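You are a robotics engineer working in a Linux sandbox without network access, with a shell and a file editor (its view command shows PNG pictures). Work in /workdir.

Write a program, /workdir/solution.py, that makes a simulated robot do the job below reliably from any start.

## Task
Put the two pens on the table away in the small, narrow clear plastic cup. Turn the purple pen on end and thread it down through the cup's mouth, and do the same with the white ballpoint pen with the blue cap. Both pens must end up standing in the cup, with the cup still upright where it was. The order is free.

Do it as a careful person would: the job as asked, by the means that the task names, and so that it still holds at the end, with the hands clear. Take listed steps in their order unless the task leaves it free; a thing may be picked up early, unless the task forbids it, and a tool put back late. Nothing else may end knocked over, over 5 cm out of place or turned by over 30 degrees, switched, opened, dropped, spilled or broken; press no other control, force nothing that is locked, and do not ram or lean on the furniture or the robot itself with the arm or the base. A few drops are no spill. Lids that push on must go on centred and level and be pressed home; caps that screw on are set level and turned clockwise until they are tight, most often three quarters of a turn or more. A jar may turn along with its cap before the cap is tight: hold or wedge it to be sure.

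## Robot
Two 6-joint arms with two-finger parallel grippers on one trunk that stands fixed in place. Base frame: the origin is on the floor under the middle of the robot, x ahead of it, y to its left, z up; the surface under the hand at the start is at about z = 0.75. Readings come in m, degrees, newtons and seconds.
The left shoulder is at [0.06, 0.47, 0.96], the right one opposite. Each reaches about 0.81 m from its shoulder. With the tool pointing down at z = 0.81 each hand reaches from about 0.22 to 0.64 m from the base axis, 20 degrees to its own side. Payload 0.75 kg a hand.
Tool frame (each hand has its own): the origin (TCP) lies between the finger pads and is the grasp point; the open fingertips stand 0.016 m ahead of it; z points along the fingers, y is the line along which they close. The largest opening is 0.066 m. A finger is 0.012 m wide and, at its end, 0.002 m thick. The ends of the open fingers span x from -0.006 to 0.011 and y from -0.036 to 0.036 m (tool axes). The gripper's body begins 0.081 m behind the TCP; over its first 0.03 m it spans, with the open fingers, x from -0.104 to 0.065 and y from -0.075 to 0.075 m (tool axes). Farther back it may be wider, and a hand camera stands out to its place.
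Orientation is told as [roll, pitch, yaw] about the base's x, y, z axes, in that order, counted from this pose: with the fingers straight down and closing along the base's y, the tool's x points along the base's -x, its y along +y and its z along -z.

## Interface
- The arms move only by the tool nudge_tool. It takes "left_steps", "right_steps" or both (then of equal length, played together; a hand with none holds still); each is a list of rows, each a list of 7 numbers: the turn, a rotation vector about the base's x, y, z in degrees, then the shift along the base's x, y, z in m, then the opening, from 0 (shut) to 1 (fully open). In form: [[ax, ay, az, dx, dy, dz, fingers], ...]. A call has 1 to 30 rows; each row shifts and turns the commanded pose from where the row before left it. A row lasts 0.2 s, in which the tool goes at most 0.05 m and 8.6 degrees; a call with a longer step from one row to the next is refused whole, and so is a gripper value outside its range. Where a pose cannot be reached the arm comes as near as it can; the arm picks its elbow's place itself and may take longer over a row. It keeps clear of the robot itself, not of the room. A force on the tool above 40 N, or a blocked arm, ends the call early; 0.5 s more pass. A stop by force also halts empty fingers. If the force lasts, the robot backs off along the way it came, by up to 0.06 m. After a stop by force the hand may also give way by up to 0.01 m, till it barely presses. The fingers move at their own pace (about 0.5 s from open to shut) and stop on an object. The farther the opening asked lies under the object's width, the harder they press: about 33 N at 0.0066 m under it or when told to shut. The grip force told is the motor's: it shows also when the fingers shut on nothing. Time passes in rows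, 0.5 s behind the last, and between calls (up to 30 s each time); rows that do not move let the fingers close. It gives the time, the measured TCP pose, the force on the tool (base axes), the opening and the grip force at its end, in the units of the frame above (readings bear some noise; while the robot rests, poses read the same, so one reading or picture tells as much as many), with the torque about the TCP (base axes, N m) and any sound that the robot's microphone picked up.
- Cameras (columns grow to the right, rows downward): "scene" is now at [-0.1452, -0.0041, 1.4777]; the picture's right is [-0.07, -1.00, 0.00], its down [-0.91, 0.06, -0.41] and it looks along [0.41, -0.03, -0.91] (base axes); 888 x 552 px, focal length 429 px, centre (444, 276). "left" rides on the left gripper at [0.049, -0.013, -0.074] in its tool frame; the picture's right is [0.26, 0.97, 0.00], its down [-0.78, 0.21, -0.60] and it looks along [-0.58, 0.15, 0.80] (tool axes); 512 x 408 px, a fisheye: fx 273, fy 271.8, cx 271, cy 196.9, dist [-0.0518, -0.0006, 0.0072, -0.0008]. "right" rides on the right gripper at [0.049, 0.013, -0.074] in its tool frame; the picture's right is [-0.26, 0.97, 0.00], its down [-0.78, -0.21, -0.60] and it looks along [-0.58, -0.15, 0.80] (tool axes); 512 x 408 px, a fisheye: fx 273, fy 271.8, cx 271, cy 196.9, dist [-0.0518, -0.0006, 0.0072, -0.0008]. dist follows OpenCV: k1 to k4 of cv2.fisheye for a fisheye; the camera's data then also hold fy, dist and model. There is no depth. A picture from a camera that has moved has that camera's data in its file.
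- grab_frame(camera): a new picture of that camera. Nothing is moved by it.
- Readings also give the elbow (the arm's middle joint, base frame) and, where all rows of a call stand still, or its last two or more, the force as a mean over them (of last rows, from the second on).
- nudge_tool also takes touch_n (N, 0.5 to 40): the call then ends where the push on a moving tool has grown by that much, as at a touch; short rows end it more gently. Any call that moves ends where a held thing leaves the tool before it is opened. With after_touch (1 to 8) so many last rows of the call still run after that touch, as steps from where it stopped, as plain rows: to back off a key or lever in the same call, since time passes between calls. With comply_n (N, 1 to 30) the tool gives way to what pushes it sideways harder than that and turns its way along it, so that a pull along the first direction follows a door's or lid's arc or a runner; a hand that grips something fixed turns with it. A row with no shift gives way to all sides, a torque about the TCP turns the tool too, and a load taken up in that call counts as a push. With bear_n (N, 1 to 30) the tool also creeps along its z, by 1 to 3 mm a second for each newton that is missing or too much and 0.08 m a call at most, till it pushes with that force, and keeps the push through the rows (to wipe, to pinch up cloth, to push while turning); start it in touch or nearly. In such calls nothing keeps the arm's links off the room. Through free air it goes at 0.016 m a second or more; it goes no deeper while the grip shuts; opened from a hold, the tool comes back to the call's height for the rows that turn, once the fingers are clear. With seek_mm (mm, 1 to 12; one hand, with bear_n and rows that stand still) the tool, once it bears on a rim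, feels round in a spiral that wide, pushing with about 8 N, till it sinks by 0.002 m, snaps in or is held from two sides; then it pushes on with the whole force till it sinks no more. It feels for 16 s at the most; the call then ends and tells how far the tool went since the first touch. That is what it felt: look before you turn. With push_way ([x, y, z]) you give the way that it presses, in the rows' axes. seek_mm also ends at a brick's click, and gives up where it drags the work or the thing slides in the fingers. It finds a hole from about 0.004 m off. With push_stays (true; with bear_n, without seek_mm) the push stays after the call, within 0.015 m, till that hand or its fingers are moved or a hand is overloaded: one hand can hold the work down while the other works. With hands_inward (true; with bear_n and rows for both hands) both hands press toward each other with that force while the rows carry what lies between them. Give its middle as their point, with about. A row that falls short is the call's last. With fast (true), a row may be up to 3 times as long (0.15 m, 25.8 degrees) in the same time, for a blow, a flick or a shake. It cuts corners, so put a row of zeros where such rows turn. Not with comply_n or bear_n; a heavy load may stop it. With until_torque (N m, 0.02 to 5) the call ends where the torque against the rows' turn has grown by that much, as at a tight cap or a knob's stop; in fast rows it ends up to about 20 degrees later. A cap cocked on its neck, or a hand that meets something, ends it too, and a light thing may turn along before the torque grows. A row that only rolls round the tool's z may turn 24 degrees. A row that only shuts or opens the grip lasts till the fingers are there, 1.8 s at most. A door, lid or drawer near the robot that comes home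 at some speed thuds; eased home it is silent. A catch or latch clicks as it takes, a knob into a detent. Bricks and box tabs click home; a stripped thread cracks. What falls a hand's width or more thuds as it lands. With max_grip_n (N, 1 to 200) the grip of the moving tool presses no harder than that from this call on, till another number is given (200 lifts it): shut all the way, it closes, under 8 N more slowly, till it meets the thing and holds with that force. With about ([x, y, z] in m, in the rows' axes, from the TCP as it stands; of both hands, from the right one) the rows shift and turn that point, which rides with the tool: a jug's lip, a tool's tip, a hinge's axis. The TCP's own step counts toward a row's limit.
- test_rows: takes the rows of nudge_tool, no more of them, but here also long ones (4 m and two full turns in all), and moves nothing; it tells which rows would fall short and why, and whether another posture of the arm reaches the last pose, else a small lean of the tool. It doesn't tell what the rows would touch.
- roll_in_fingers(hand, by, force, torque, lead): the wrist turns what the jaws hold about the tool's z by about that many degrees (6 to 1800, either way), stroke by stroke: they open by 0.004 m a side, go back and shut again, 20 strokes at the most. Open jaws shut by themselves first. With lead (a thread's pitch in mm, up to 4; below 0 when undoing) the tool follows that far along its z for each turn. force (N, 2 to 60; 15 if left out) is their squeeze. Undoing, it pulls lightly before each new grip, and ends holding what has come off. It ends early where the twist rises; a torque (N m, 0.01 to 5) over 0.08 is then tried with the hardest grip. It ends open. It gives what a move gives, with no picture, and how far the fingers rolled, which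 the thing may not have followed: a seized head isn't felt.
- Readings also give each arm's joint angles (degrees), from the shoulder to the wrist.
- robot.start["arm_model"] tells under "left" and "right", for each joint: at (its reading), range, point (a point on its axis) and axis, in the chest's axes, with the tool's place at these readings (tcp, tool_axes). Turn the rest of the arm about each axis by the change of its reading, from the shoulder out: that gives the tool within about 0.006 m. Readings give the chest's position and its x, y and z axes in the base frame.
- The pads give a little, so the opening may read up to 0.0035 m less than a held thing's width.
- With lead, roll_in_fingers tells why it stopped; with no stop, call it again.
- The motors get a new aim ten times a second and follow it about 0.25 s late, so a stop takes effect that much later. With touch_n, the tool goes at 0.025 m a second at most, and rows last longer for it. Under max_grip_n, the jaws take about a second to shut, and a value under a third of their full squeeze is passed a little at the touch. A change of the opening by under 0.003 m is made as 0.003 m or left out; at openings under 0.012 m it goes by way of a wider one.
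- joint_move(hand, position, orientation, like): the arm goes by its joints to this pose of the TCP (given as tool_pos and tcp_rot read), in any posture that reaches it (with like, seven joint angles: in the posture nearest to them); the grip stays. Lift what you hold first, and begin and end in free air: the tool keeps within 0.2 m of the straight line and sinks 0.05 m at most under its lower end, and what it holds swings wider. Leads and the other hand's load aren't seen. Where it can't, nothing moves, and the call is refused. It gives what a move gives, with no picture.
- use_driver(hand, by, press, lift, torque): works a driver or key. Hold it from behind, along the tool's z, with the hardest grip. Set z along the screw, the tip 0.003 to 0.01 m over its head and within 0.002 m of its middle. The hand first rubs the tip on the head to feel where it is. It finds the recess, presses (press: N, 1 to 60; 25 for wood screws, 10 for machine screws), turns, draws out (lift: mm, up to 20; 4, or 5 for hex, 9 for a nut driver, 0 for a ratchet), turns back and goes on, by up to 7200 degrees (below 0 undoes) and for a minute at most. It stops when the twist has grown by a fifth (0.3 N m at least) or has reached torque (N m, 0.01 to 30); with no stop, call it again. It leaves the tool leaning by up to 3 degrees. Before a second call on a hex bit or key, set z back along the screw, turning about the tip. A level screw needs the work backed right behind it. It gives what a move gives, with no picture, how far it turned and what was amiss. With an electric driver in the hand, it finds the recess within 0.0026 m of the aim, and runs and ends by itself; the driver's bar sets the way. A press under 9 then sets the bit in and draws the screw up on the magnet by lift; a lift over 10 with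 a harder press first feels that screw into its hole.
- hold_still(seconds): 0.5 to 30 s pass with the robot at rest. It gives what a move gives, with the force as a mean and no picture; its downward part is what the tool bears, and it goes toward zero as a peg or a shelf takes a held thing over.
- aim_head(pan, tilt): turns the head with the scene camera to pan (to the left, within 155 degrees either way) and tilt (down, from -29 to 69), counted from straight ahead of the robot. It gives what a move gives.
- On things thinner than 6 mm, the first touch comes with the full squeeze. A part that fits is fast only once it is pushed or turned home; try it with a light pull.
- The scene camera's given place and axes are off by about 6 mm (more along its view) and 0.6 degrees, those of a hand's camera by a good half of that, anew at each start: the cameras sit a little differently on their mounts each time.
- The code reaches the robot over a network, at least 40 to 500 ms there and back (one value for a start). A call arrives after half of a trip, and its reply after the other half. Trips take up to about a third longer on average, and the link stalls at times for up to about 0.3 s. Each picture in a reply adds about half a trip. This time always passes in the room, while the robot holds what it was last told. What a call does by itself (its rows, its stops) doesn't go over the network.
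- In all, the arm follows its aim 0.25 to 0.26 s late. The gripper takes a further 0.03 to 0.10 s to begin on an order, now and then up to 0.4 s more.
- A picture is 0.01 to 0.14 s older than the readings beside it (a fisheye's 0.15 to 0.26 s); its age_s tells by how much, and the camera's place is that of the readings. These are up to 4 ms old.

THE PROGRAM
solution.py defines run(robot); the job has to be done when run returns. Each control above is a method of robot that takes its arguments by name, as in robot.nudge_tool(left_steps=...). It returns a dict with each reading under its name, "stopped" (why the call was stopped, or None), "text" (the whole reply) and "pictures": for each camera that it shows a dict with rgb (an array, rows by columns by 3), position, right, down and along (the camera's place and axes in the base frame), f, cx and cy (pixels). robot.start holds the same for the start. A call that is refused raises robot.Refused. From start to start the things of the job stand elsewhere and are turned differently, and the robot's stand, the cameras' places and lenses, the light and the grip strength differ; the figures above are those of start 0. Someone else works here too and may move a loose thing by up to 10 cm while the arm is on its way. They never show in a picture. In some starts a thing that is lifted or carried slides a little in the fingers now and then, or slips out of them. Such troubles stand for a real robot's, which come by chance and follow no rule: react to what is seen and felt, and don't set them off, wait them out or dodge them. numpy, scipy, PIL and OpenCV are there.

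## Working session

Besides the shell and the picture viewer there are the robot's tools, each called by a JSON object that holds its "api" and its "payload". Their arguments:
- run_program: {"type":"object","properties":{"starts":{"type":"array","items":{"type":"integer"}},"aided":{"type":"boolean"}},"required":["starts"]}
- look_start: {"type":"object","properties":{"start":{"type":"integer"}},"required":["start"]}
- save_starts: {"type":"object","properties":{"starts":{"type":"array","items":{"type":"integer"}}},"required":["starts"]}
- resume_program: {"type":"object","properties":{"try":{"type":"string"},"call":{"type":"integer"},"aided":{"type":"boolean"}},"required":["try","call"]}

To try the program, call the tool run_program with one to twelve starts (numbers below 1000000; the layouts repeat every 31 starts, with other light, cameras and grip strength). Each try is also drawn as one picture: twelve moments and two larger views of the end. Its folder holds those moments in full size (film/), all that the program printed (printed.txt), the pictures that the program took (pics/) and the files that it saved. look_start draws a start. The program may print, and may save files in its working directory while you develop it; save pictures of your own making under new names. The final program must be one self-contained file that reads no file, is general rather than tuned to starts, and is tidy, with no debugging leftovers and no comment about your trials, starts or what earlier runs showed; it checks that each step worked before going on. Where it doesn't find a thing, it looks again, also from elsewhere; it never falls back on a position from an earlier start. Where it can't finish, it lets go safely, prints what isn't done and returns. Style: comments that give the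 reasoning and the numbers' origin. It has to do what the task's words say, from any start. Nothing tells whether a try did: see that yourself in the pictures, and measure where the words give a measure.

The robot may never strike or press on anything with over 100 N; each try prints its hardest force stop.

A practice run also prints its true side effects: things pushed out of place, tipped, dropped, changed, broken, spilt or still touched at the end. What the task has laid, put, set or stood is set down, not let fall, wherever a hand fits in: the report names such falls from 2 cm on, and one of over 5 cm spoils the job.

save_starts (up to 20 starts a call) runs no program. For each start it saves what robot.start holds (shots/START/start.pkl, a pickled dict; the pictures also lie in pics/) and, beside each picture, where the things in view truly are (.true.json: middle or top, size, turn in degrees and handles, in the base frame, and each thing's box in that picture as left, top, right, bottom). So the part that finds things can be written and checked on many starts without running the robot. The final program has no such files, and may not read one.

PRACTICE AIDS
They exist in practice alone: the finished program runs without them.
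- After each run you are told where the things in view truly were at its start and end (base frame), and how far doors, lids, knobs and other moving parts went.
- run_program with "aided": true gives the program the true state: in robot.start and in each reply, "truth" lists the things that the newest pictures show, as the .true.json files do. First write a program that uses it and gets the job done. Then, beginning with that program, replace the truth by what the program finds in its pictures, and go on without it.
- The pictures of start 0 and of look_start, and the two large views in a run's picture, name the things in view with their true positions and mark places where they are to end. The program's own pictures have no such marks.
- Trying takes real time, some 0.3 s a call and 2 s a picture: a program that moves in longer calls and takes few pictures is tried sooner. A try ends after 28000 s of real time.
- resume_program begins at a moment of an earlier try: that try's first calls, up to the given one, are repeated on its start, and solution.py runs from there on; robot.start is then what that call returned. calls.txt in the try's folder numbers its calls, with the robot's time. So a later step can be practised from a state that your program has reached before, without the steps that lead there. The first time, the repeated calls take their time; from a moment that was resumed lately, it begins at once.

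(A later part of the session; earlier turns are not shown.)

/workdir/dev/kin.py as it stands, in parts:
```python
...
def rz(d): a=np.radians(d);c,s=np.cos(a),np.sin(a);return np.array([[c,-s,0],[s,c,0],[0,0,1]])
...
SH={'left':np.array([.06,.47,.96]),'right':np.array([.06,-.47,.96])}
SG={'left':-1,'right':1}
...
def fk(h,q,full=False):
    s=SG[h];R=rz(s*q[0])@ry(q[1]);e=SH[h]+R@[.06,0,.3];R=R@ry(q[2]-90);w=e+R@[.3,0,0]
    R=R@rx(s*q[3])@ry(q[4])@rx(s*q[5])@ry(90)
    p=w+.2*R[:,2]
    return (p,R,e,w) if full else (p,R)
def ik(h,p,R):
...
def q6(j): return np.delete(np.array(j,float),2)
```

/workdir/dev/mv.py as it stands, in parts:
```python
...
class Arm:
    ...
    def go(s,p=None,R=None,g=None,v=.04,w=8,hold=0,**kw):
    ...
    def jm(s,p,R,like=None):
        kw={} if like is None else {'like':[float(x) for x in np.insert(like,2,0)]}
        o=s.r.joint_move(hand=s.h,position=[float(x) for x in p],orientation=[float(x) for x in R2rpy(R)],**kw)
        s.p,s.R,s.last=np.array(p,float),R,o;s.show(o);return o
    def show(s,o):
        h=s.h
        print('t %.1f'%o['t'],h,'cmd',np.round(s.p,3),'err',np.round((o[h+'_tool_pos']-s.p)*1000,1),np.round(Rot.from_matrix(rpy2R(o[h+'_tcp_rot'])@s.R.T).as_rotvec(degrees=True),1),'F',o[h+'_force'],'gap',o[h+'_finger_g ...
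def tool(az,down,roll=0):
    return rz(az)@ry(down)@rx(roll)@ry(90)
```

View /workdir/runs/003_start0/film.png

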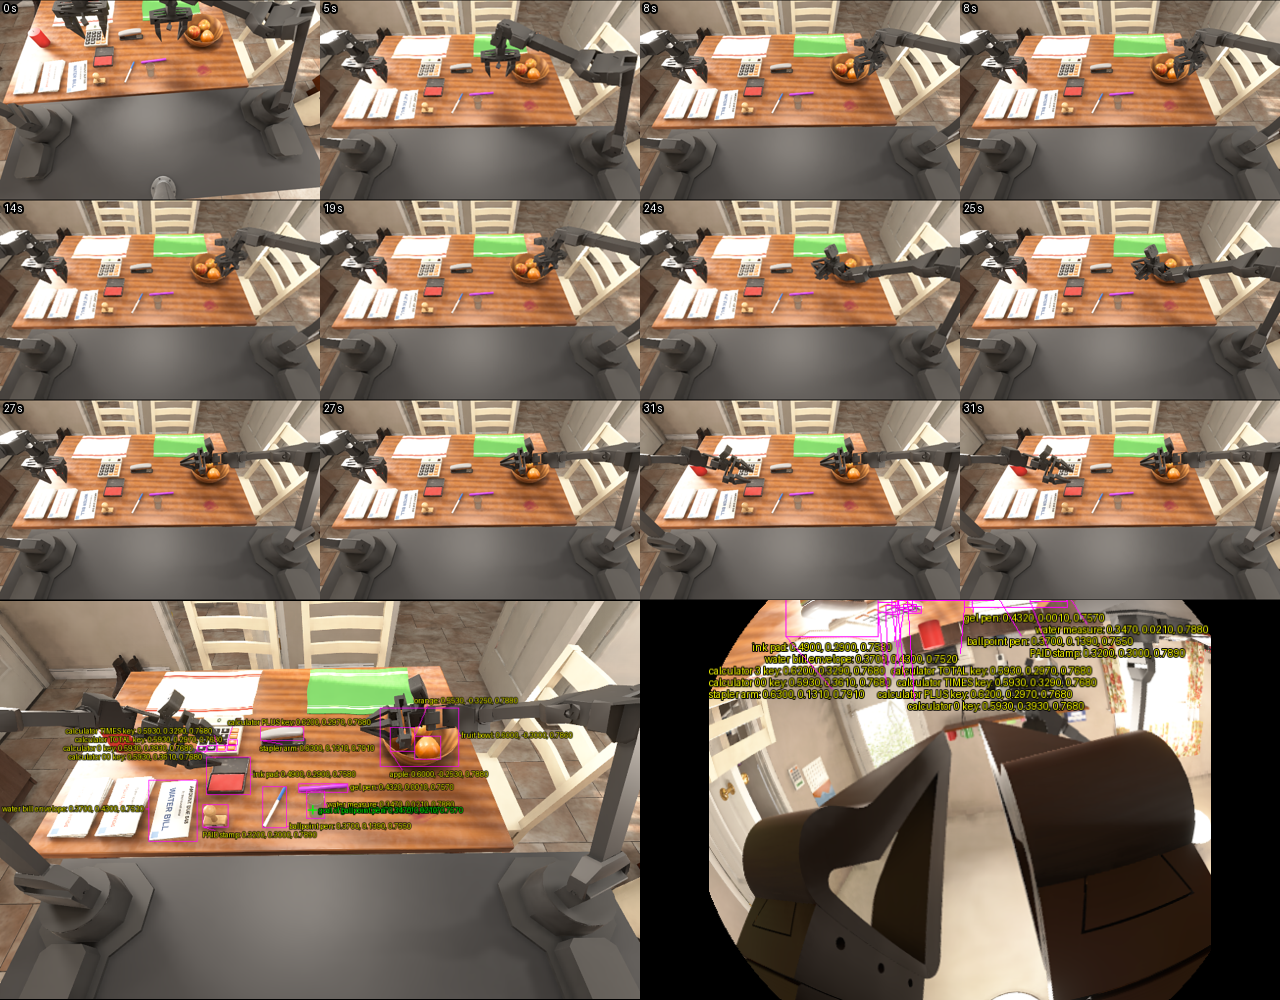

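```bash
cd /workdir/runs/003_start0/pics && python3 -c "
from PIL import Image
W=Image.new('RGB',(1536,408+480))
W.paste(Image.open('009_right.png'),(0,0));W.paste(Image.open('031_left.png'),(512,0))
W.paste(Image.open('007_scene.png').crop((640,60,810,196)).resize((512,408),Image.BICUBIC),(1024,0))
W.paste(Image.open('027_scene.png').crop((440,80,696,240)).resize((768,480),Image.BICUBIC),(0,408))
W.paste(Image.open('032_scene.png').crop((130,80,386,240)).resize((768,480),Image.BICUBIC),(768,408))
W.save('/workdir/pics/a.png')"
```

```text
(no output)
```

View /workdir/pics/a.png

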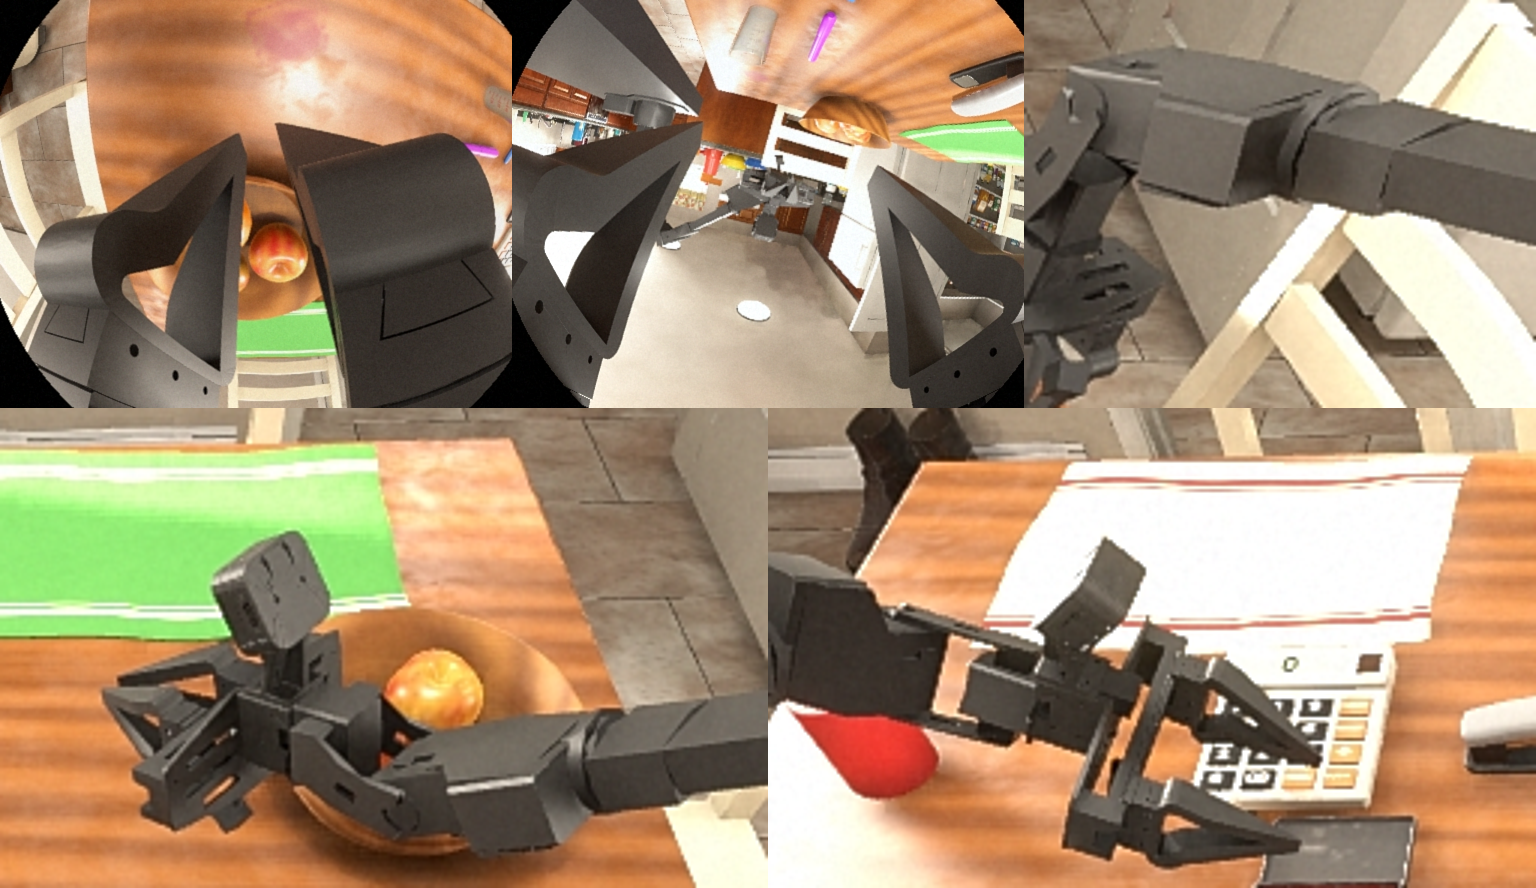

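```bash
cd /workdir/dev && cat > camfit.py <<'EOF'
from kin import *
import json,pickle,itertools
from scipy.optimize import least_squares
def proj(P,c,R,d):
    v=(np.asarray(P)-c)@R
    if d.get('model')=='fisheye':
        r=np.hypot(v[...,0],v[...,1]);t=np.arctan2(r,v[...,2]);k=d['dist']
        td=t*(1+k[0]*t**2+k[1]*t**4+k[2]*t**6+k[3]*t**8)/np.maximum(r,1e-9)
        return np.stack([d['cx']+d['f']*td*v[...,0],d['cy']+d['fy']*td*v[...,1]],-1)
    return np.stack([d['cx']+d['f']*v[...,0]/v[...,2],d['cy']+d['f']*v[...,1]/v[...,2]],-1)
def camR(d):
    u,_,vt=np.linalg.svd(np.c_[d['right'],d['down'],d['along']]);return u@vt
S=np.array(list(itertools.product([-.5,.5],repeat=3)))
def fit(d,things,shape):
    c=np.array(d['position']);R=camR(d);obs=[]
    for t in things:
        if 'size' not in t or t.get('tilt',0)>1 or 'box' not in t: continue
        P=(S*t['size'])@rz(t['yaw']).T+t['centre'];b=np.array(t['box'],float)
        ok=np.array([b[0]>1,b[1]>1,b[2]<shape[1]-2,b[3]<shape[0]-2])
        obs.append((P,b,ok))
    def res(x):
        Rn=Rot.from_rotvec(x[3:],degrees=True).as_matrix()@R;o=[]
        for P,b,ok in obs:
            u=proj(P,c+x[:3]/1000,Rn,d);o.append((np.r_[u.min(0),u.max(0)]-b)[ok])
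        return np.concatenate(o+[x[:3]/30,x[3:]/20])
    r=least_squares(res,np.zeros(6),loss='soft_l1',f_scale=1)
    return r.x,np.median(np.abs(r.fun[:-6])),len(r.fun)-6
if __name__=='__main__':
  np.set_printoptions(precision=1,suppress=True,linewidth=200)
  for i in range(0,16):
    s=pickle.load(open(f'../shots/{i}/start.pkl','rb'));o=[]
    for h in ['scene','left','right']:
        d=s['pictures'][h];x,e,n=fit(d,json.load(open(f'../shots/{i}/pics/000_{h}.true.json'))['things'],d['rgb'].shape)
        if h!='scene':
            q=q6(s[h+'_joint angles']);A=rz(SG[h]*q[0]);Rn=Rot.from_rotvec(x[3:],degrees=True).as_matrix()
            tcp=np.array(s[h+'_tool_pos']);dt=(d['position']+x[:3]/1000+Rn@(tcp-d['position'])-tcp)*1000
            o.append(f'{h} tcp {A.T@dt} rot {A.T@x[3:]} e{e:.1f} n{n}')
        else: o.append(f'{x} e{e:.1f}')
    print(i,*o,sep=' | ')
EOF
python3 camfit.py
```

```text
0 | [-7.9 14.1  8.4  0.  -0.5 -1.1] e1.5 | left tcp [-24.3   5.1  -6.4] rot [-0.6 -2.8 -1.3] e3.0 n32 | right tcp [-18.8  -1.4   2.3] rot [ 2.8 -4.3  1.3] e9.3 n37
1 | [-20.6  19.7  10.5  -1.   -1.3  -1.1] e1.1 | left tcp [-1.3 14.4 19. ] rot [-1.  -0.6 -2.7] e2.1 n27 | right tcp [-27.9   6.8  -5. ] rot [-4.1 -6.   3.3] e5.8 n24
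2 | [-9.7  6.7  8.8 -0.9 -0.2 -0.4] e0.9 | left tcp [-25.8  11.    8.9] rot [-0.6 -2.2 -1.4] e2.8 n24 | right tcp [-28.6  18.4  -3.6] rot [ 0.5 -4.  -6. ] e3.8 n21
3 | [  8.6 -15.2   4.4   1.3   0.2  -0.3] e1.6 | left tcp [114.6 -26.1   2.3] rot [ 3.6 15.6  7.8] e1.1 n12 | right tcp [-13.2  34.2 -10.6] rot [-4.6 -0.6 -2.4] e0.7 n11
4 | [-34.9  31.3  -7.1  -0.9  -2.1  -1.6] e1.2 | left tcp [-9.5  6.7  2.3] rot [ 3.5 -0.9 -3.7] e2.4 n32 | right tcp [-34.8  13.8 -16.4] rot [-1.3 -4.6  1.5] e3.2 n21
5 | [-9.5 29.6 16.  -1.7  0.1 -1. ] e0.9 | left tcp [21.8 -1.2  4.5] rot [-1.3  3.6  2.9] e2.1 n24 | right tcp [-19.7  30.3 -19.2] rot [-0.8 -7.  -2.9] e3.0 n25
6 | [ 3.5 21.  47.9 -0.8  1.7 -0.2] e2.2 | left tcp [13.4 -2.6 24.7] rot [-2.5  1.4  4.5] e2.7 n20 | right tcp [-29.9  51.9 -94.4] rot [-12.1 -13.1  -5.7] e3.1 n18
7 | [-28.5   3.5   3.7   0.6  -0.7  -0.4] e0.9 | left tcp [-12.8   4.5   3.7] rot [-1.4 -1.8  1.1] e2.6 n24 | right tcp [-25.1   8.  -32.1] rot [-5.6 -7.5  1.6] e6.2 n25
8 | [-17.8  18.6   7.   -0.9  -1.   -1. ] e1.2 | left tcp [ -8.3 -10.   -4. ] rot [ 4.  -2.3  0.9] e4.5 n32 | right tcp [-47.5  18.  -28. ] rot [ -2.4 -12.5  -1.8] e5.9 n29
9 | [-17.7  22.2 -17.4  -1.   -1.8  -1.2] e1.3 | left tcp [ 7.8 -0.3 18.6] rot [-4.6  3.8  1.3] e1.3 n16 | right tcp [31.1 14.6 38.4] rot [  6.2 -32.7   8.9] e0.0 n3
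10 | [-24.9  41.8  11.   -2.2  -0.8  -1.1] e1.4 | left tcp [-29.8  -6.9  13.4] rot [ 0.9 -5.7 -4.2] e2.7 n28 | right tcp [-24.8  15.1 -11.3] rot [-2.7 -4.  -2.8] e5.0 n25
11 | [-16.1   6.1  10.1   0.1  -0.7  -0.4] e2.2 | left tcp [-9.3 16.3 44.3] rot [-8.6  1.9 -2.2] e2.6 n28 | right tcp [36.7 35.2 52.1] rot [-2.6  8.4 -2.1] e7.1 n30
12 | [-20.7  30.   20.5  -2.1  -1.1  -1.8] e1.8 | left tcp [ 2.5  7.6 46.4] rot [-1.8  0.4  1.1] e3.5 n28 | right tcp [-47.   40.6 -45. ] rot [ -5.5 -12.8  -4.7] e6.4 n30
13 | [-18.6  22.   26.6  -0.8   0.2  -1. ] e1.4 | left tcp [-14.3   4.8  -4.5] rot [ 1.1 -4.3  0.4] e1.7 n23 | right tcp [-22.8  18.3  24.3] rot [ 0.6 -4.5 -2.9] e6.2 n33
14 | [-19.   30.3   8.   -2.3  -1.2  -0.8] e0.9 | left tcp [-5.9 -0.6 -3.9] rot [2.  0.8 1.2] e2.3 n26 | right tcp [-85.1  46.4 -66.9] rot [-10.3 -16.    3.6] e10.1 n21
15 | [-12.8  22.9  -7.5  -0.6  -0.7  -0.8] e0.7 | left tcp [-7.5  3.   8. ] rot [-5.1  0.3  0.4] e1.6 n20 | right tcp [-29.8   6.3 -24. ] rot [ 0.2 -7.5  0.1] e5.6 n21
```

```bash
cd /workdir && cat > dev/e2.py <<'EOF'
np.set_printoptions(suppress=True,linewidth=200)
def tr(robot,name,cam='scene'):
    o=robot.grab_frame(camera=cam)
    for t in o['truth']:
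        if t['name']==name: return t
def run(robot):
    L,R=Arm(robot,'left'),Arm(robot,'right')
    robot.aim_head(pan=0,tilt=52)
    L.go([.33,.45,1.0],tool(0,90))
    R.go([.33,-.3,1.0],tool(0,90))
    t=tr(robot,'gel pen');cup=tr(robot,'water measure')
    a=np.radians(t['yaw']+90);d=np.array([np.cos(a),np.sin(a),0]);m=np.array(t['centre'])
    best=None
    for e in (1,-1):
        th=np.radians(10);dd=e*d;z=np.sin(th)*dd-np.cos(th)*np.array([0,0,1.]);x=np.cos(th)*dd+np.sin(th)*np.array([0,0,1.])
        M=np.c_[x,np.cross(z,x),z];p=m-.048*dd-.012*z;p[2]=.766
        for q in ik('right',p,M):
            if abs(q[3])<90 and (best is None or q[1]<best[0][1]): best=q,p,M
    q,p,M=best;print(q,p)
    R.jm(p+[0,0,.12],M,q);R.go(g=.55,hold=2);robot.grab_frame(camera='right')
    R.go(p+[0,0,.04],hold=2);robot.grab_frame(camera='right')
    R.go(p+[0,0,.016],v=.01)
    for k in range(10): R.go(R.p-[0,0,.003])
    robot.grab_frame(camera='right')
    for k in range(4): R.go(R.p+[0,0,.003])
    R.go(g=0,max_grip_n=15);R.go(hold=2);print(tr(robot,'gel pen','right'))
    R.go(R.p+[0,0,.2],v=.03);R.go(hold=1);print(tr(robot,'gel pen','right'))
    c=np.array(cup['centre']);v=c-SH['right'];az=np.degrees(np.arctan2(v[1],v[0]))
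    M=tool(az,10);p=np.r_[c[:2],.98];R.jm(p,M,ik('right',p,M)[0]);R.go(hold=1);print(tr(robot,'gel pen'),cup);robot.grab_frame(camera='right')
    v=c-SH['left'];az=np.degrees(np.arctan2(v[1],v[0]));M=tool(az,68);p=np.r_[c[:2],.89]-.14*rz(az)[:,0]
    L.go(p+[0,0,.1],M);L.go(p,hold=2);robot.grab_frame(camera='left')
EOF
cat dev/kin.py dev/mv.py dev/e2.py > solution.py
```

```text
(no output)
```

{"api": "run_program", "payload": {"starts": [3], "aided": true}}

```text
start 3: the program crashed; ended at 45 s after 33 calls; force stops 1, the hardest at 53 N; side effects: purple pen is still touched; picture: runs/004_start3/film.png
truly, at the start (base frame, m): gel pen middle [0.397, -0.237, 0.757], turned 134.0 degrees; water measure middle [0.503, -0.042, 0.788], turned 169.0 degrees; ballpoint pen middle [0.452, 0.141, 0.755], turned 118.0 degrees; PAID stamp middle [0.37, 0.3, 0.789], turned -90.0 degrees
truly, at the end (base frame, m): gel pen middle [0.402, -0.237, 0.956], turned 133.0 degrees; water measure middle [0.503, -0.042, 0.788], turned 169.0 degrees; ballpoint pen middle [0.452, 0.141, 0.755], turned 118.0 degrees; water bill envelope middle [0.42, 0.43, 0.752], turned 96.0 degrees; PAID stamp middle [0.37, 0.3, 0.789], turned -90.0 degrees; junk mail envelope middle [0.43, 0.57, 0.76], turned 94.0 degrees; junk mail envelope middle [0.43, 0.57, 0.756], turned 91.0 degrees; junk mail envelope middle [0.43, 0.57, 0.752], turned 88.0 degrees; orange middle [0.603, -0.325, 0.788]; apple middle [0.65, -0.253, 0.788], turned 90.0 degrees; fruit bowl middle [0.65, -0.3, 0.786], turned 90.0 degrees; ink pad middle [0.54, 0.29, 0.758], turned -90.0 degrees; junk mail envelope middle [0.43, 0.7, 0.76], turned 94.0 degrees; junk mail envelope middle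 [0.43, 0.7, 0.756], turned 91.0 degrees; junk mail envelope middle [0.43, 0.7, 0.752], turned 88.0 degrees; apple middle [0.691, -0.324, 0.788], turned -170.0 degrees
truly, parts that move: calculator 0 key slides from 0 (shut) to 2 (open) mm: -0 at the start, -0 to -0 on the way, -0 at the end; calculator 00 key slides from 0 (shut) to 2 (open) mm: -0 at the start, -0 to -0 on the way, -0 at the end; calculator TIMES key slides from 0 (shut) to 2 (open) mm: -0 at the start, -0 to -0 on the way, -0 at the end; calculator 1 key slides from 0 (shut) to 2 (open) mm: -0 at the start, -0 to -0 on the way, -0 at the end
gap 0.0356 0.1 q [ 32.2  21.4 126.3   5.6  22.2 163.8] None []
t 31.8 right cmd [ 0.361 -0.272  0.755] err [ 0.4  0.1 13. ] [ 0.3 -0.2 -0.8] F [-1.4, -1.0, 4.6] gap 0.0356 0.0 q [ 32.2  21.4 126.3   5.5  22.2 164.1] None []
t 32.9 right cmd [ 0.361 -0.272  0.758] err [ 0.3  0.1 10.1] [ 0.3 -0.2 -0.8] F [1.5, 2.0, -3.7] gap 0.0356 0.0 q [ 32.2  21.3 126.3   5.5  22.2 164.1] None []
t 34.1 right cmd [ 0.361 -0.272  0.761] err [-0.7 -0.6  7.2] [ 0.1  0.1 -0.5] F [3.9, 1.8, -8.1] gap 0.036 0.0 q [ 32.2  21.3 126.3   5.3  22.7 164. ] None []
t 35.3 right cmd [ 0.361 -0.272  0.764] err [-2.4 -1.5  4.8] [-0.2  0.5 -0.4] F [2.8, 2.4, -9.6] gap 0.036 0.0 q [ 32.2  21.1 126.3   5.2  23.4 164. ] None []
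t 37.4 right cmd [ 0.361 -0.272  0.764] err [-2.5 -3.   5.2] [-0.3  0.6 -0.7] F [5.1, 2.5, -2.4] gap 0.016 12.7 q [ 32.1  21.  126.3   4.9  23.7 164.4] None []
t 39.0 right cmd [ 0.361 -0.272  0.764] err [-2.3 -2.9  5.5] [-0.3  0.6 -0.7] F [3.7, 1.6, -2.5] gap 0.016 12.9 q [ 32.1  21.  126.3   4.9  23.7 164.4] None []
{'name': 'gel pen', 'centre': [0.4, -0.239, 0.758], 'size': [0.017, 0.145, 0.015], 'yaw': 132.0, 'tilt': 0, 'foot_top_z': [0.75, 0.765]}
t 42.1 right cmd [ 0.361 -0.272  0.964] err [0.  0.1 1.5] [-0.5  0.8 -0.7] F [0.6, -0.2, -8.9] gap 0.016 12.2 q [ 32.2  -2.5 111.9   2.2  61.7 167.9] None []
t 43.4 right cmd [ 0.361 -0.272  0.964] err [ 0.3 -0.2  2.7] [-0.5  0.8 -0.7] F [0.2, 0.2, -8.9] gap 0.016 12.5 q [ 32.2  -2.6 111.7   2.2  61.9 168. ] None []
{'name': 'gel pen', 'centre': [0.402, -0.237, 0.956], 'size': [0.017, 0.145, 0.015], 'yaw': 133.0, 'tilt': 0, 'foot_top_z': [0.948, 0.964]}
Traceback (most recent call last):
  File "solution.py", line 83, in run
    M=tool(az,10);p=np.r_[c[:2],.98];R.jm(p,M,ik('right',p,M)[0]);R.go(hold=1);print(tr(robot,'gel pen'),cup);robot.grab_frame(camera='right')
                                     ~~~~^^^^^^^^^^^^^^^^^^^^^^^^
  File "solution.py", line 48, in jm
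    o=s.r.joint_move(hand=s.h,position=[float(x) for x in p],orientation=[float(x) for x in R2rpy(R)],**kw)
Refused: it found no way there; nothing moved
```

```bash
cd /workdir/runs/004_start3 && head -20 printed.txt | cut -c1-200; ls pics | grep png; cd pics; python3 -c "
from PIL import Image
import glob
f=sorted(glob.glob('*right.png'))[1:]
W=Image.new('RGB',(1536,816))
for k,n in enumerate(f): W.paste(Image.open(n),((k%3)*512,(k//3)*408))
W.save('/workdir/pics/a.png')"
```

```text
t 4.8 left cmd [0.33 0.45 1.  ] err [-1.3 -1.3  5.6] [-0.8  1.   0. ] F [12.4, -2.3, 4.0] gap 0.066 0.2 q [  3.9 -15.2 116.7   0.9  79.5   3.7] None []
t 6.8 right cmd [ 0.33 -0.3   1.  ] err [-2.9 -0.3 -1.8] [-0.5  0.9 -0.1] F [11.6, 7.7, 2.6] gap 0.066 0.0 q [ 32.4  -6.1 108.9   0.1  78.2  32.4] None []
[ 32.2420877   21.62867885 126.15080402   5.30261605  22.51302228 163.51528739] [ 0.36097275 -0.27179112  0.766     ]
t 11.3 right cmd [ 0.361 -0.272  0.886] err [ 0.5 -0.8  0.2] [-0.1  0.1  0.2] F [2.7, 0.9, 6.2] gap 0.066 0.1 q [ 32.1   4.1 120.8   2.9  45.5 166. ] None []
t 13.1 right cmd [ 0.361 -0.272  0.886] err [ 0.1 -1.  -1.2] [-0.3  0.4  0.2] F [1.1, -0.6, 3.1] gap 0.036 0.1 q [ 32.1   4.4 120.8   2.9  45.5 166. ] None []
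t 15.5 right cmd [ 0.361 -0.272  0.806] err [ 1.2 -0.6 -1.8] [-0.3  0.4  0.1] F [3.0, 2.1, 6.1] gap 0.036 0.1 q [ 32.1  15.6 125.    4.   30.1 164.7] None []
t 17.8 right cmd [ 0.361 -0.272  0.782] err [ 1.  -0.5 -1.5] [-0.3  0.3 -0. ] F [3.0, 1.3, 5.8] gap 0.036 0.0 q [ 32.1  19.5 125.5   4.5  25.7 164.2] None []
t 19.0 right cmd [ 0.361 -0.272  0.779] err [ 0.8 -0.2 -1.2] [-0.3  0.3 -0. ] F [3.5, 0.6, 6.0] gap 0.036 0.1 q [ 32.2  19.9 125.6   4.6  25.2 164.2] None []
t 20.1 right cmd [ 0.361 -0.272  0.776] err [ 0.6  0.1 -1.9] [-0.2  0.2 -0. ] F [3.6, 2.7, 5.5] gap 0.036 0.1 q [ 32.3  20.5 125.7   4.8  24.4 164. ] None []
t 21.3 right cmd [ 0.361 -0.272  0.773] err [ 0.3  0.5 -0.9] [0.1 0.1 0. ] F [2.4, 2.5, 5.3] gap 0.036 0.0 q [ 32.2  20.7 125.9   5.2  23.6 163.6] None []
t 22.6 right cmd [ 0.361 -0.272  0.77 ] err [ 0.3  0.5 -1.6] [-0.  0. -0.] F [3.0, 2.5, 5.0] gap 0.036 0.1 q [ 32.2  21.4 126.    5.3  22.9 163.5] None []
t 23.8 right cmd [ 0.361 -0.272  0.767] err [0.3 0.3 0.9] [ 0.1 -0.1 -0.1] F [0.7, 1.0, 13.2] gap 0.036 0.1 q [ 32.2  21.5 126.    5.4  22.7 163.5] None []
t 25.0 right cmd [ 0.361 -0.272  0.764] err [ 0.4 -0.   3.7] [ 0.1 -0.  -0.2] F [-1.8, -2.0, 20.8] gap 0.0356 0.0 q [ 32.2  21.5 126.1   5.5  22.6 163.5] None []
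t 26.2 right cmd [ 0.361 -0.272  0.761] err [ 0.5 -0.1  6.7] [ 0.2 -0.1 -0.3] F [-5.4, -4.4, 28.0] gap 0.0356 0.1 q [ 32.2  21.5 126.1   5.6  22.5 163.5] None []
t 27.6 right cmd [ 0.361 -0.272  0.758] err [ 0.8 -0.1  9.5] [ 0.3 -0.1 -0.5] F [-10.6, -6.9, 35.2] gap 0.0356 0.1 q [ 32.1  21.5 126.2   5.7  22.3 163.5] None []
t 28.9 right cmd [ 0.361 -0.272  0.755] err [ 0.5 -0.  12.9] [ 0.3 -0.2 -0.8] F [-0.2, 1.5, 5.0] gap 0.0356 0.1 q [ 32.1  21.4 126.3   5.7  22.2 163.8] stopped in row 1 (right hand): the force on the 
t 30.0 right cmd [ 0.361 -0.272  0.752] err [ 0.5 -0.  16. ] [ 0.3 -0.2 -0.8] F [-3.6, -2.3, 8.9] gap 0.0356 0.1 q [ 32.2  21.4 126.3   5.6  22.2 163.8] None []
t 31.8 right cmd [ 0.361 -0.272  0.755] err [ 0.4  0.1 13. ] [ 0.3 -0.2 -0.8] F [-1.4, -1.0, 4.6] gap 0.0356 0.0 q [ 32.2  21.4 126.3   5.5  22.2 164.1] None []
t 32.9 right cmd [ 0.361 -0.272  0.758] err [ 0.3  0.1 10.1] [ 0.3 -0.2 -0.8] F [1.5, 2.0, -3.7] gap 0.0356 0.0 q [ 32.2  21.3 126.3   5.5  22.2 164.1] None []
t 34.1 right cmd [ 0.361 -0.272  0.761] err [-0.7 -0.6  7.2] [ 0.1  0.1 -0.5] F [3.9, 1.8, -8.1] gap 0.036 0.0 q [ 32.2  21.3 126.3   5.3  22.7 164. ] None []
000_left.png
000_right.png
000_scene.png
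005_scene.png
006_scene.png
009_right.png
012_right.png
026_right.png
035_right.png
039_right.png
```

View /workdir/pics/a.png

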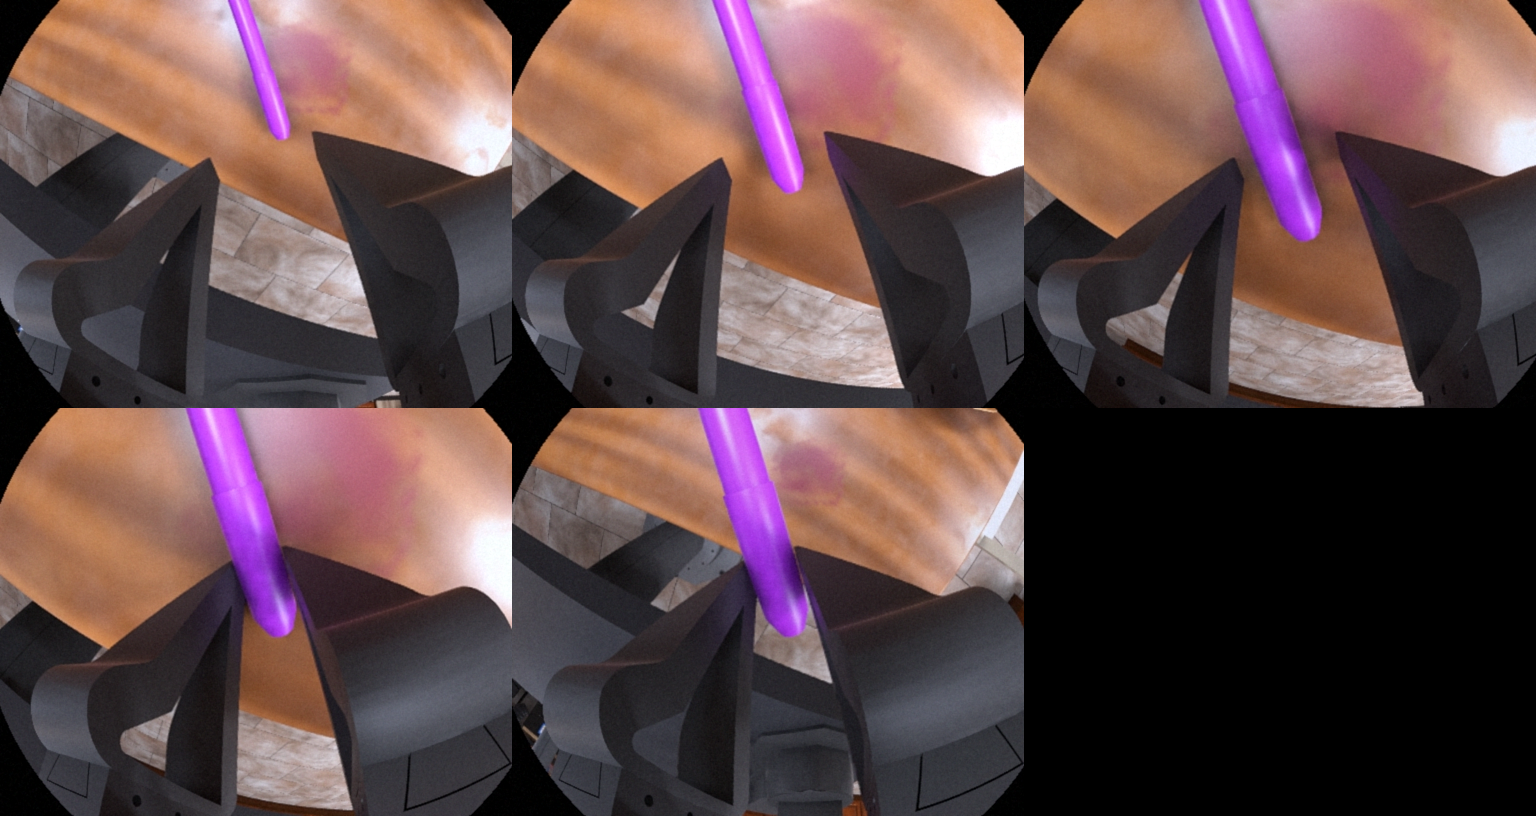

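```bash
cd /workdir && cat >> dev/mv.py <<'EOF'
def jpath(s,qs,deg=6,**kw):
    rows=[];p,R=s.p,s.R
    q=min(ik(s.h,p,R),key=lambda a:np.abs(a-q6(s.last[s.h+'_joint angles'])).sum())
    for q1 in qs:
        n=1
        while True:
            P=[fk(s.h,q+(q1-q)*k/n) for k in range(1,n+1)];rr=[];pp,RR=p,R
            for a,B in P: rr.append([*Rot.from_matrix(B@RR.T).as_rotvec(degrees=True),*(a-pp),min(1,s.g)]);pp,RR=a,B
            A=np.array(rr)
            if np.linalg.norm(A[:,:3],axis=1).max()<8 and np.linalg.norm(A[:,3:6],axis=1).max()<.04: break
            n+=1
        rows+=A.tolist();p,R,q=pp,RR,q1
    for k in range(0,len(rows),30): o=s.r.nudge_tool(**{s.h+'_steps':rows[k:k+30]},**kw)
    s.p,s.R,s.last=p,R,o;s.show(o)
Arm.jpath=jpath
EOF
cat > dev/e2.py <<'EOF'
np.set_printoptions(suppress=True,linewidth=200)
def tr(robot,name,cam='scene'):
    o=robot.grab_frame(camera=cam)
    for t in o['truth']:
        if t['name']==name: return t
def run(robot):
    L,R=Arm(robot,'left'),Arm(robot,'right');R.g=0
    cup=tr(robot,'water measure')
    c=np.array(cup['centre']);v=c-SH['right'];az=np.degrees(np.arctan2(v[1],v[0]))
    M=tool(az,10);p=np.r_[c[:2],.98];q=ik('right',p,M)[0]
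    q0=ik('right',p-.1*rz(az)[:,0]+[0,0,.03],tool(az,50))[0]
    R.jpath([q0,q]);R.go(hold=1);print(tr(robot,'gel pen'),cup);robot.grab_frame(camera='right')
    v=c-SH['left'];az=np.degrees(np.arctan2(v[1],v[0]));M=tool(az,68);p=np.r_[c[:2],.89]-.14*rz(az)[:,0]
    L.go(p+[0,0,.1],M);L.go(p,hold=2);robot.grab_frame(camera='left')
    print(tr(robot,'gel pen'))
    for k in range(3): R.go(R.p+[.003,0,0]);print(tr(robot,'gel pen','left'))
EOF
cat dev/kin.py dev/mv.py dev/e2.py > solution.py; tail -4 runs/004_start3/calls.txt
```

```text
29 39.5 s grab_frame
30 42.1 s nudge_tool
31 43.4 s nudge_tool
32 44.0 s grab_frame
```

{"api": "resume_program", "payload": {"try": "004_start3", "call": 32, "aided": true}}

```text
start 3: the program ran to its end; ended at 66 s after 15 calls; force stops 1, the hardest at 53 N; side effects: purple pen is still touched; picture: runs/005_start3/film.png
truly, at the start (base frame, m): gel pen middle [0.397, -0.237, 0.757], turned 134.0 degrees; water measure middle [0.503, -0.042, 0.788], turned 169.0 degrees; ballpoint pen middle [0.452, 0.141, 0.755], turned 118.0 degrees; PAID stamp middle [0.37, 0.3, 0.789], turned -90.0 degrees
truly, at the end (base frame, m): gel pen middle [0.521, -0.04, 0.924], turned -45.0 degrees; water measure middle [0.503, -0.042, 0.788], turned 169.0 degrees; ballpoint pen middle [0.452, 0.141, 0.755], turned 118.0 degrees; PAID stamp middle [0.37, 0.3, 0.789], turned -90.0 degrees; ink pad middle [0.54, 0.29, 0.758], turned -90.0 degrees; stapler arm middle [0.68, 0.131, 0.791], turned to -0.0 degrees (shut 0.0, open 9.0); stapler middle [0.68, 0.13, 0.766], turned 90.0 degrees; apple middle [0.65, -0.253, 0.788], turned 90.0 degrees; calculator TOTAL key middle [0.643, 0.297, 0.768], slid to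 -0.0 (shut 0.0, open 0.002); orange middle [0.603, -0.325, 0.788]; fruit bowl middle [0.65, -0.3, 0.786], turned 90.0 degrees; calculator PLUS key middle [0.67, 0.297, 0.768], slid to -0.0 (shut 0.0, open 0.002); calculator TIMES key middle [0.643, 0.329, 0.768], slid to -0.0 (shut 0.0, open 0.002); apple middle [0.691, -0.324, 0.788], turned -170.0 degrees; calculator MINUS key middle [0.697, 0.297, 0.768], slid to -0.0 (shut 0.0, open 0.002); calculator 3 key middle [0.67, 0.329, 0.768], slid to -0.0 (shut 0.0, open 0.002)
truly, parts that move: calculator 0 key slides from 0 (shut) to 2 (open) mm: -0 at the start, -0 to -0 on the way, -0 at the end; calculator 00 key slides from 0 (shut) to 2 (open) mm: -0 at the start, -0 to -0 on the way, -0 at the end; calculator TIMES key slides from 0 (shut) to 2 (open) mm: -0 at the start, -0 to -0 on the way, -0 at the end; calculator 1 key slides from 0 (shut) to 2 (open) mm: -0 at the start, -0 to -0 on the way, -0 at the end; stapler arm turns from 0 (shut) to 9 (open) degrees: -0 at the start, -0 to -0 on the way, -0 at the end; calculator TOTAL key slides from 0 (shut) to 2 (open) mm: -0 at the start, -0 to -0 on the way, -0 at the end; calculator PLUS key slides from 0 (shut) to 2 (open) mm: -0 at the start, -0 to -0 on the way, -0 at the end; calculator MINUS key slides from 0 (shut) to 2 (open) mm: -0 at the start, -0 to -0 on the way, -0 at the end
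t 51.5 right cmd [ 0.503 -0.042  0.98 ] err [ 4.1  3.8 10.1] [-2.4  2.4  0.1] F [1.7, 2.7, 5.6] gap 0.016 12.2 q [ 44.   24.9  99.8  -0.4 -21.2   0.2] None []
t 53.0 right cmd [ 0.503 -0.042  0.98 ] err [3.8 3.7 9.5] [-2.2  2.2  0.2] F [2.1, 2.6, 5.5] gap 0.016 12.3 q [ 44.   25.  100.   -0.5 -21.8   0.3] None []
{'name': 'gel pen', 'centre': [0.515, -0.036, 0.929], 'size': [0.017, 0.145, 0.015], 'yaw': -45.0, 'tilt': 83, 'foot_top_z': [0.856, 1.002]} {'name': 'water measure', 'centre': [0.503, -0.042, 0.788], 'size': [0.048, 0.046, 0.075], 'yaw': 169.0, 'tilt': 0, 'foot_top_z': [0.75, 0.825]}
t 57.3 left cmd [0.411 0.064 0.99 ] err [ 0.5  1.5 -0.4] [0.4 0.5 0.5] F [-11.5, 13.3, -4.7] gap 0.066 0.0 q [49.  21.7 76.2  0.  60.7  0.3] None []
t 59.2 left cmd [0.411 0.064 0.89 ] err [1.1 0.4 4.2] [-0.2 -0.2 -0.1] F [2.0, -2.5, 6.4] gap 0.066 0.0 q [49.  26.6 87.4  0.1 43.6 -0.3] None []
{'name': 'gel pen', 'centre': [0.514, -0.037, 0.927], 'size': [0.017, 0.145, 0.015], 'yaw': -45.0, 'tilt': 83, 'foot_top_z': [0.854, 1.0]}
t 61.7 right cmd [ 0.506 -0.042  0.98 ] err [0.7 2.8 6.5] [-2.4  2.4  0.2] F [-8.3, -6.6, 1.2] gap 0.016 12.2 q [ 43.8  25.1 100.2  -1.2 -21.9   1. ] None []
{'name': 'gel pen', 'centre': [0.515, -0.038, 0.926], 'size': [0.017, 0.145, 0.015], 'yaw': -45.0, 'tilt': 83, 'foot_top_z': [0.853, 0.999]}
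t 63.5 right cmd [ 0.509 -0.042  0.98 ] err [0.2 0.6 3.6] [-2.8  2.4  0.3] F [-12.3, -10.0, 2.4] gap 0.016 12.5 q [ 43.4  25.5 100.1  -2.4 -21.8   1.6] None []
{'name': 'gel pen', 'centre': [0.517, -0.04, 0.924], 'size': [0.017, 0.145, 0.015], 'yaw': -45.0, 'tilt': 83, 'foot_top_z': [0.851, 0.997]}
t 65.4 right cmd [ 0.512 -0.042  0.98 ] err [0.4 0.2 4.1] [-2.8  2.3  0.4] F [-13.1, -10.9, 0.2] gap 0.016 12.5 q [ 43.1  25.7  99.5  -3.2 -21.7   2.3] None []
{'name': 'gel pen', 'centre': [0.52, -0.04, 0.924], 'size': [0.017, 0.145, 0.015], 'yaw': -45.0, 'tilt': 83, 'foot_top_z': [0.851, 0.997]}
```

```bash
cd /workdir/runs/005_start3/pics; ls | grep png | tr '\n' ' '; python3 -c "
from PIL import Image
import glob
W=Image.new('RGB',(1536,816))
W.paste(Image.open(sorted(glob.glob('*right.png'))[-1]),(0,0))
f=sorted(glob.glob('*left.png'))
W.paste(Image.open(f[-1]).resize((1024,816),Image.BICUBIC),(512,0))
W.paste(Image.open(sorted(glob.glob('*scene.png'))[-1]).crop((350,130,606,334)).resize((512,408),Image.BICUBIC),(0,408))
W.save('/workdir/pics/a.png')"
```

```text
040_right.png 041_scene.png 045_scene.png 046_right.png 050_left.png 051_scene.png 053_left.png 055_left.png 058_left.png 
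```

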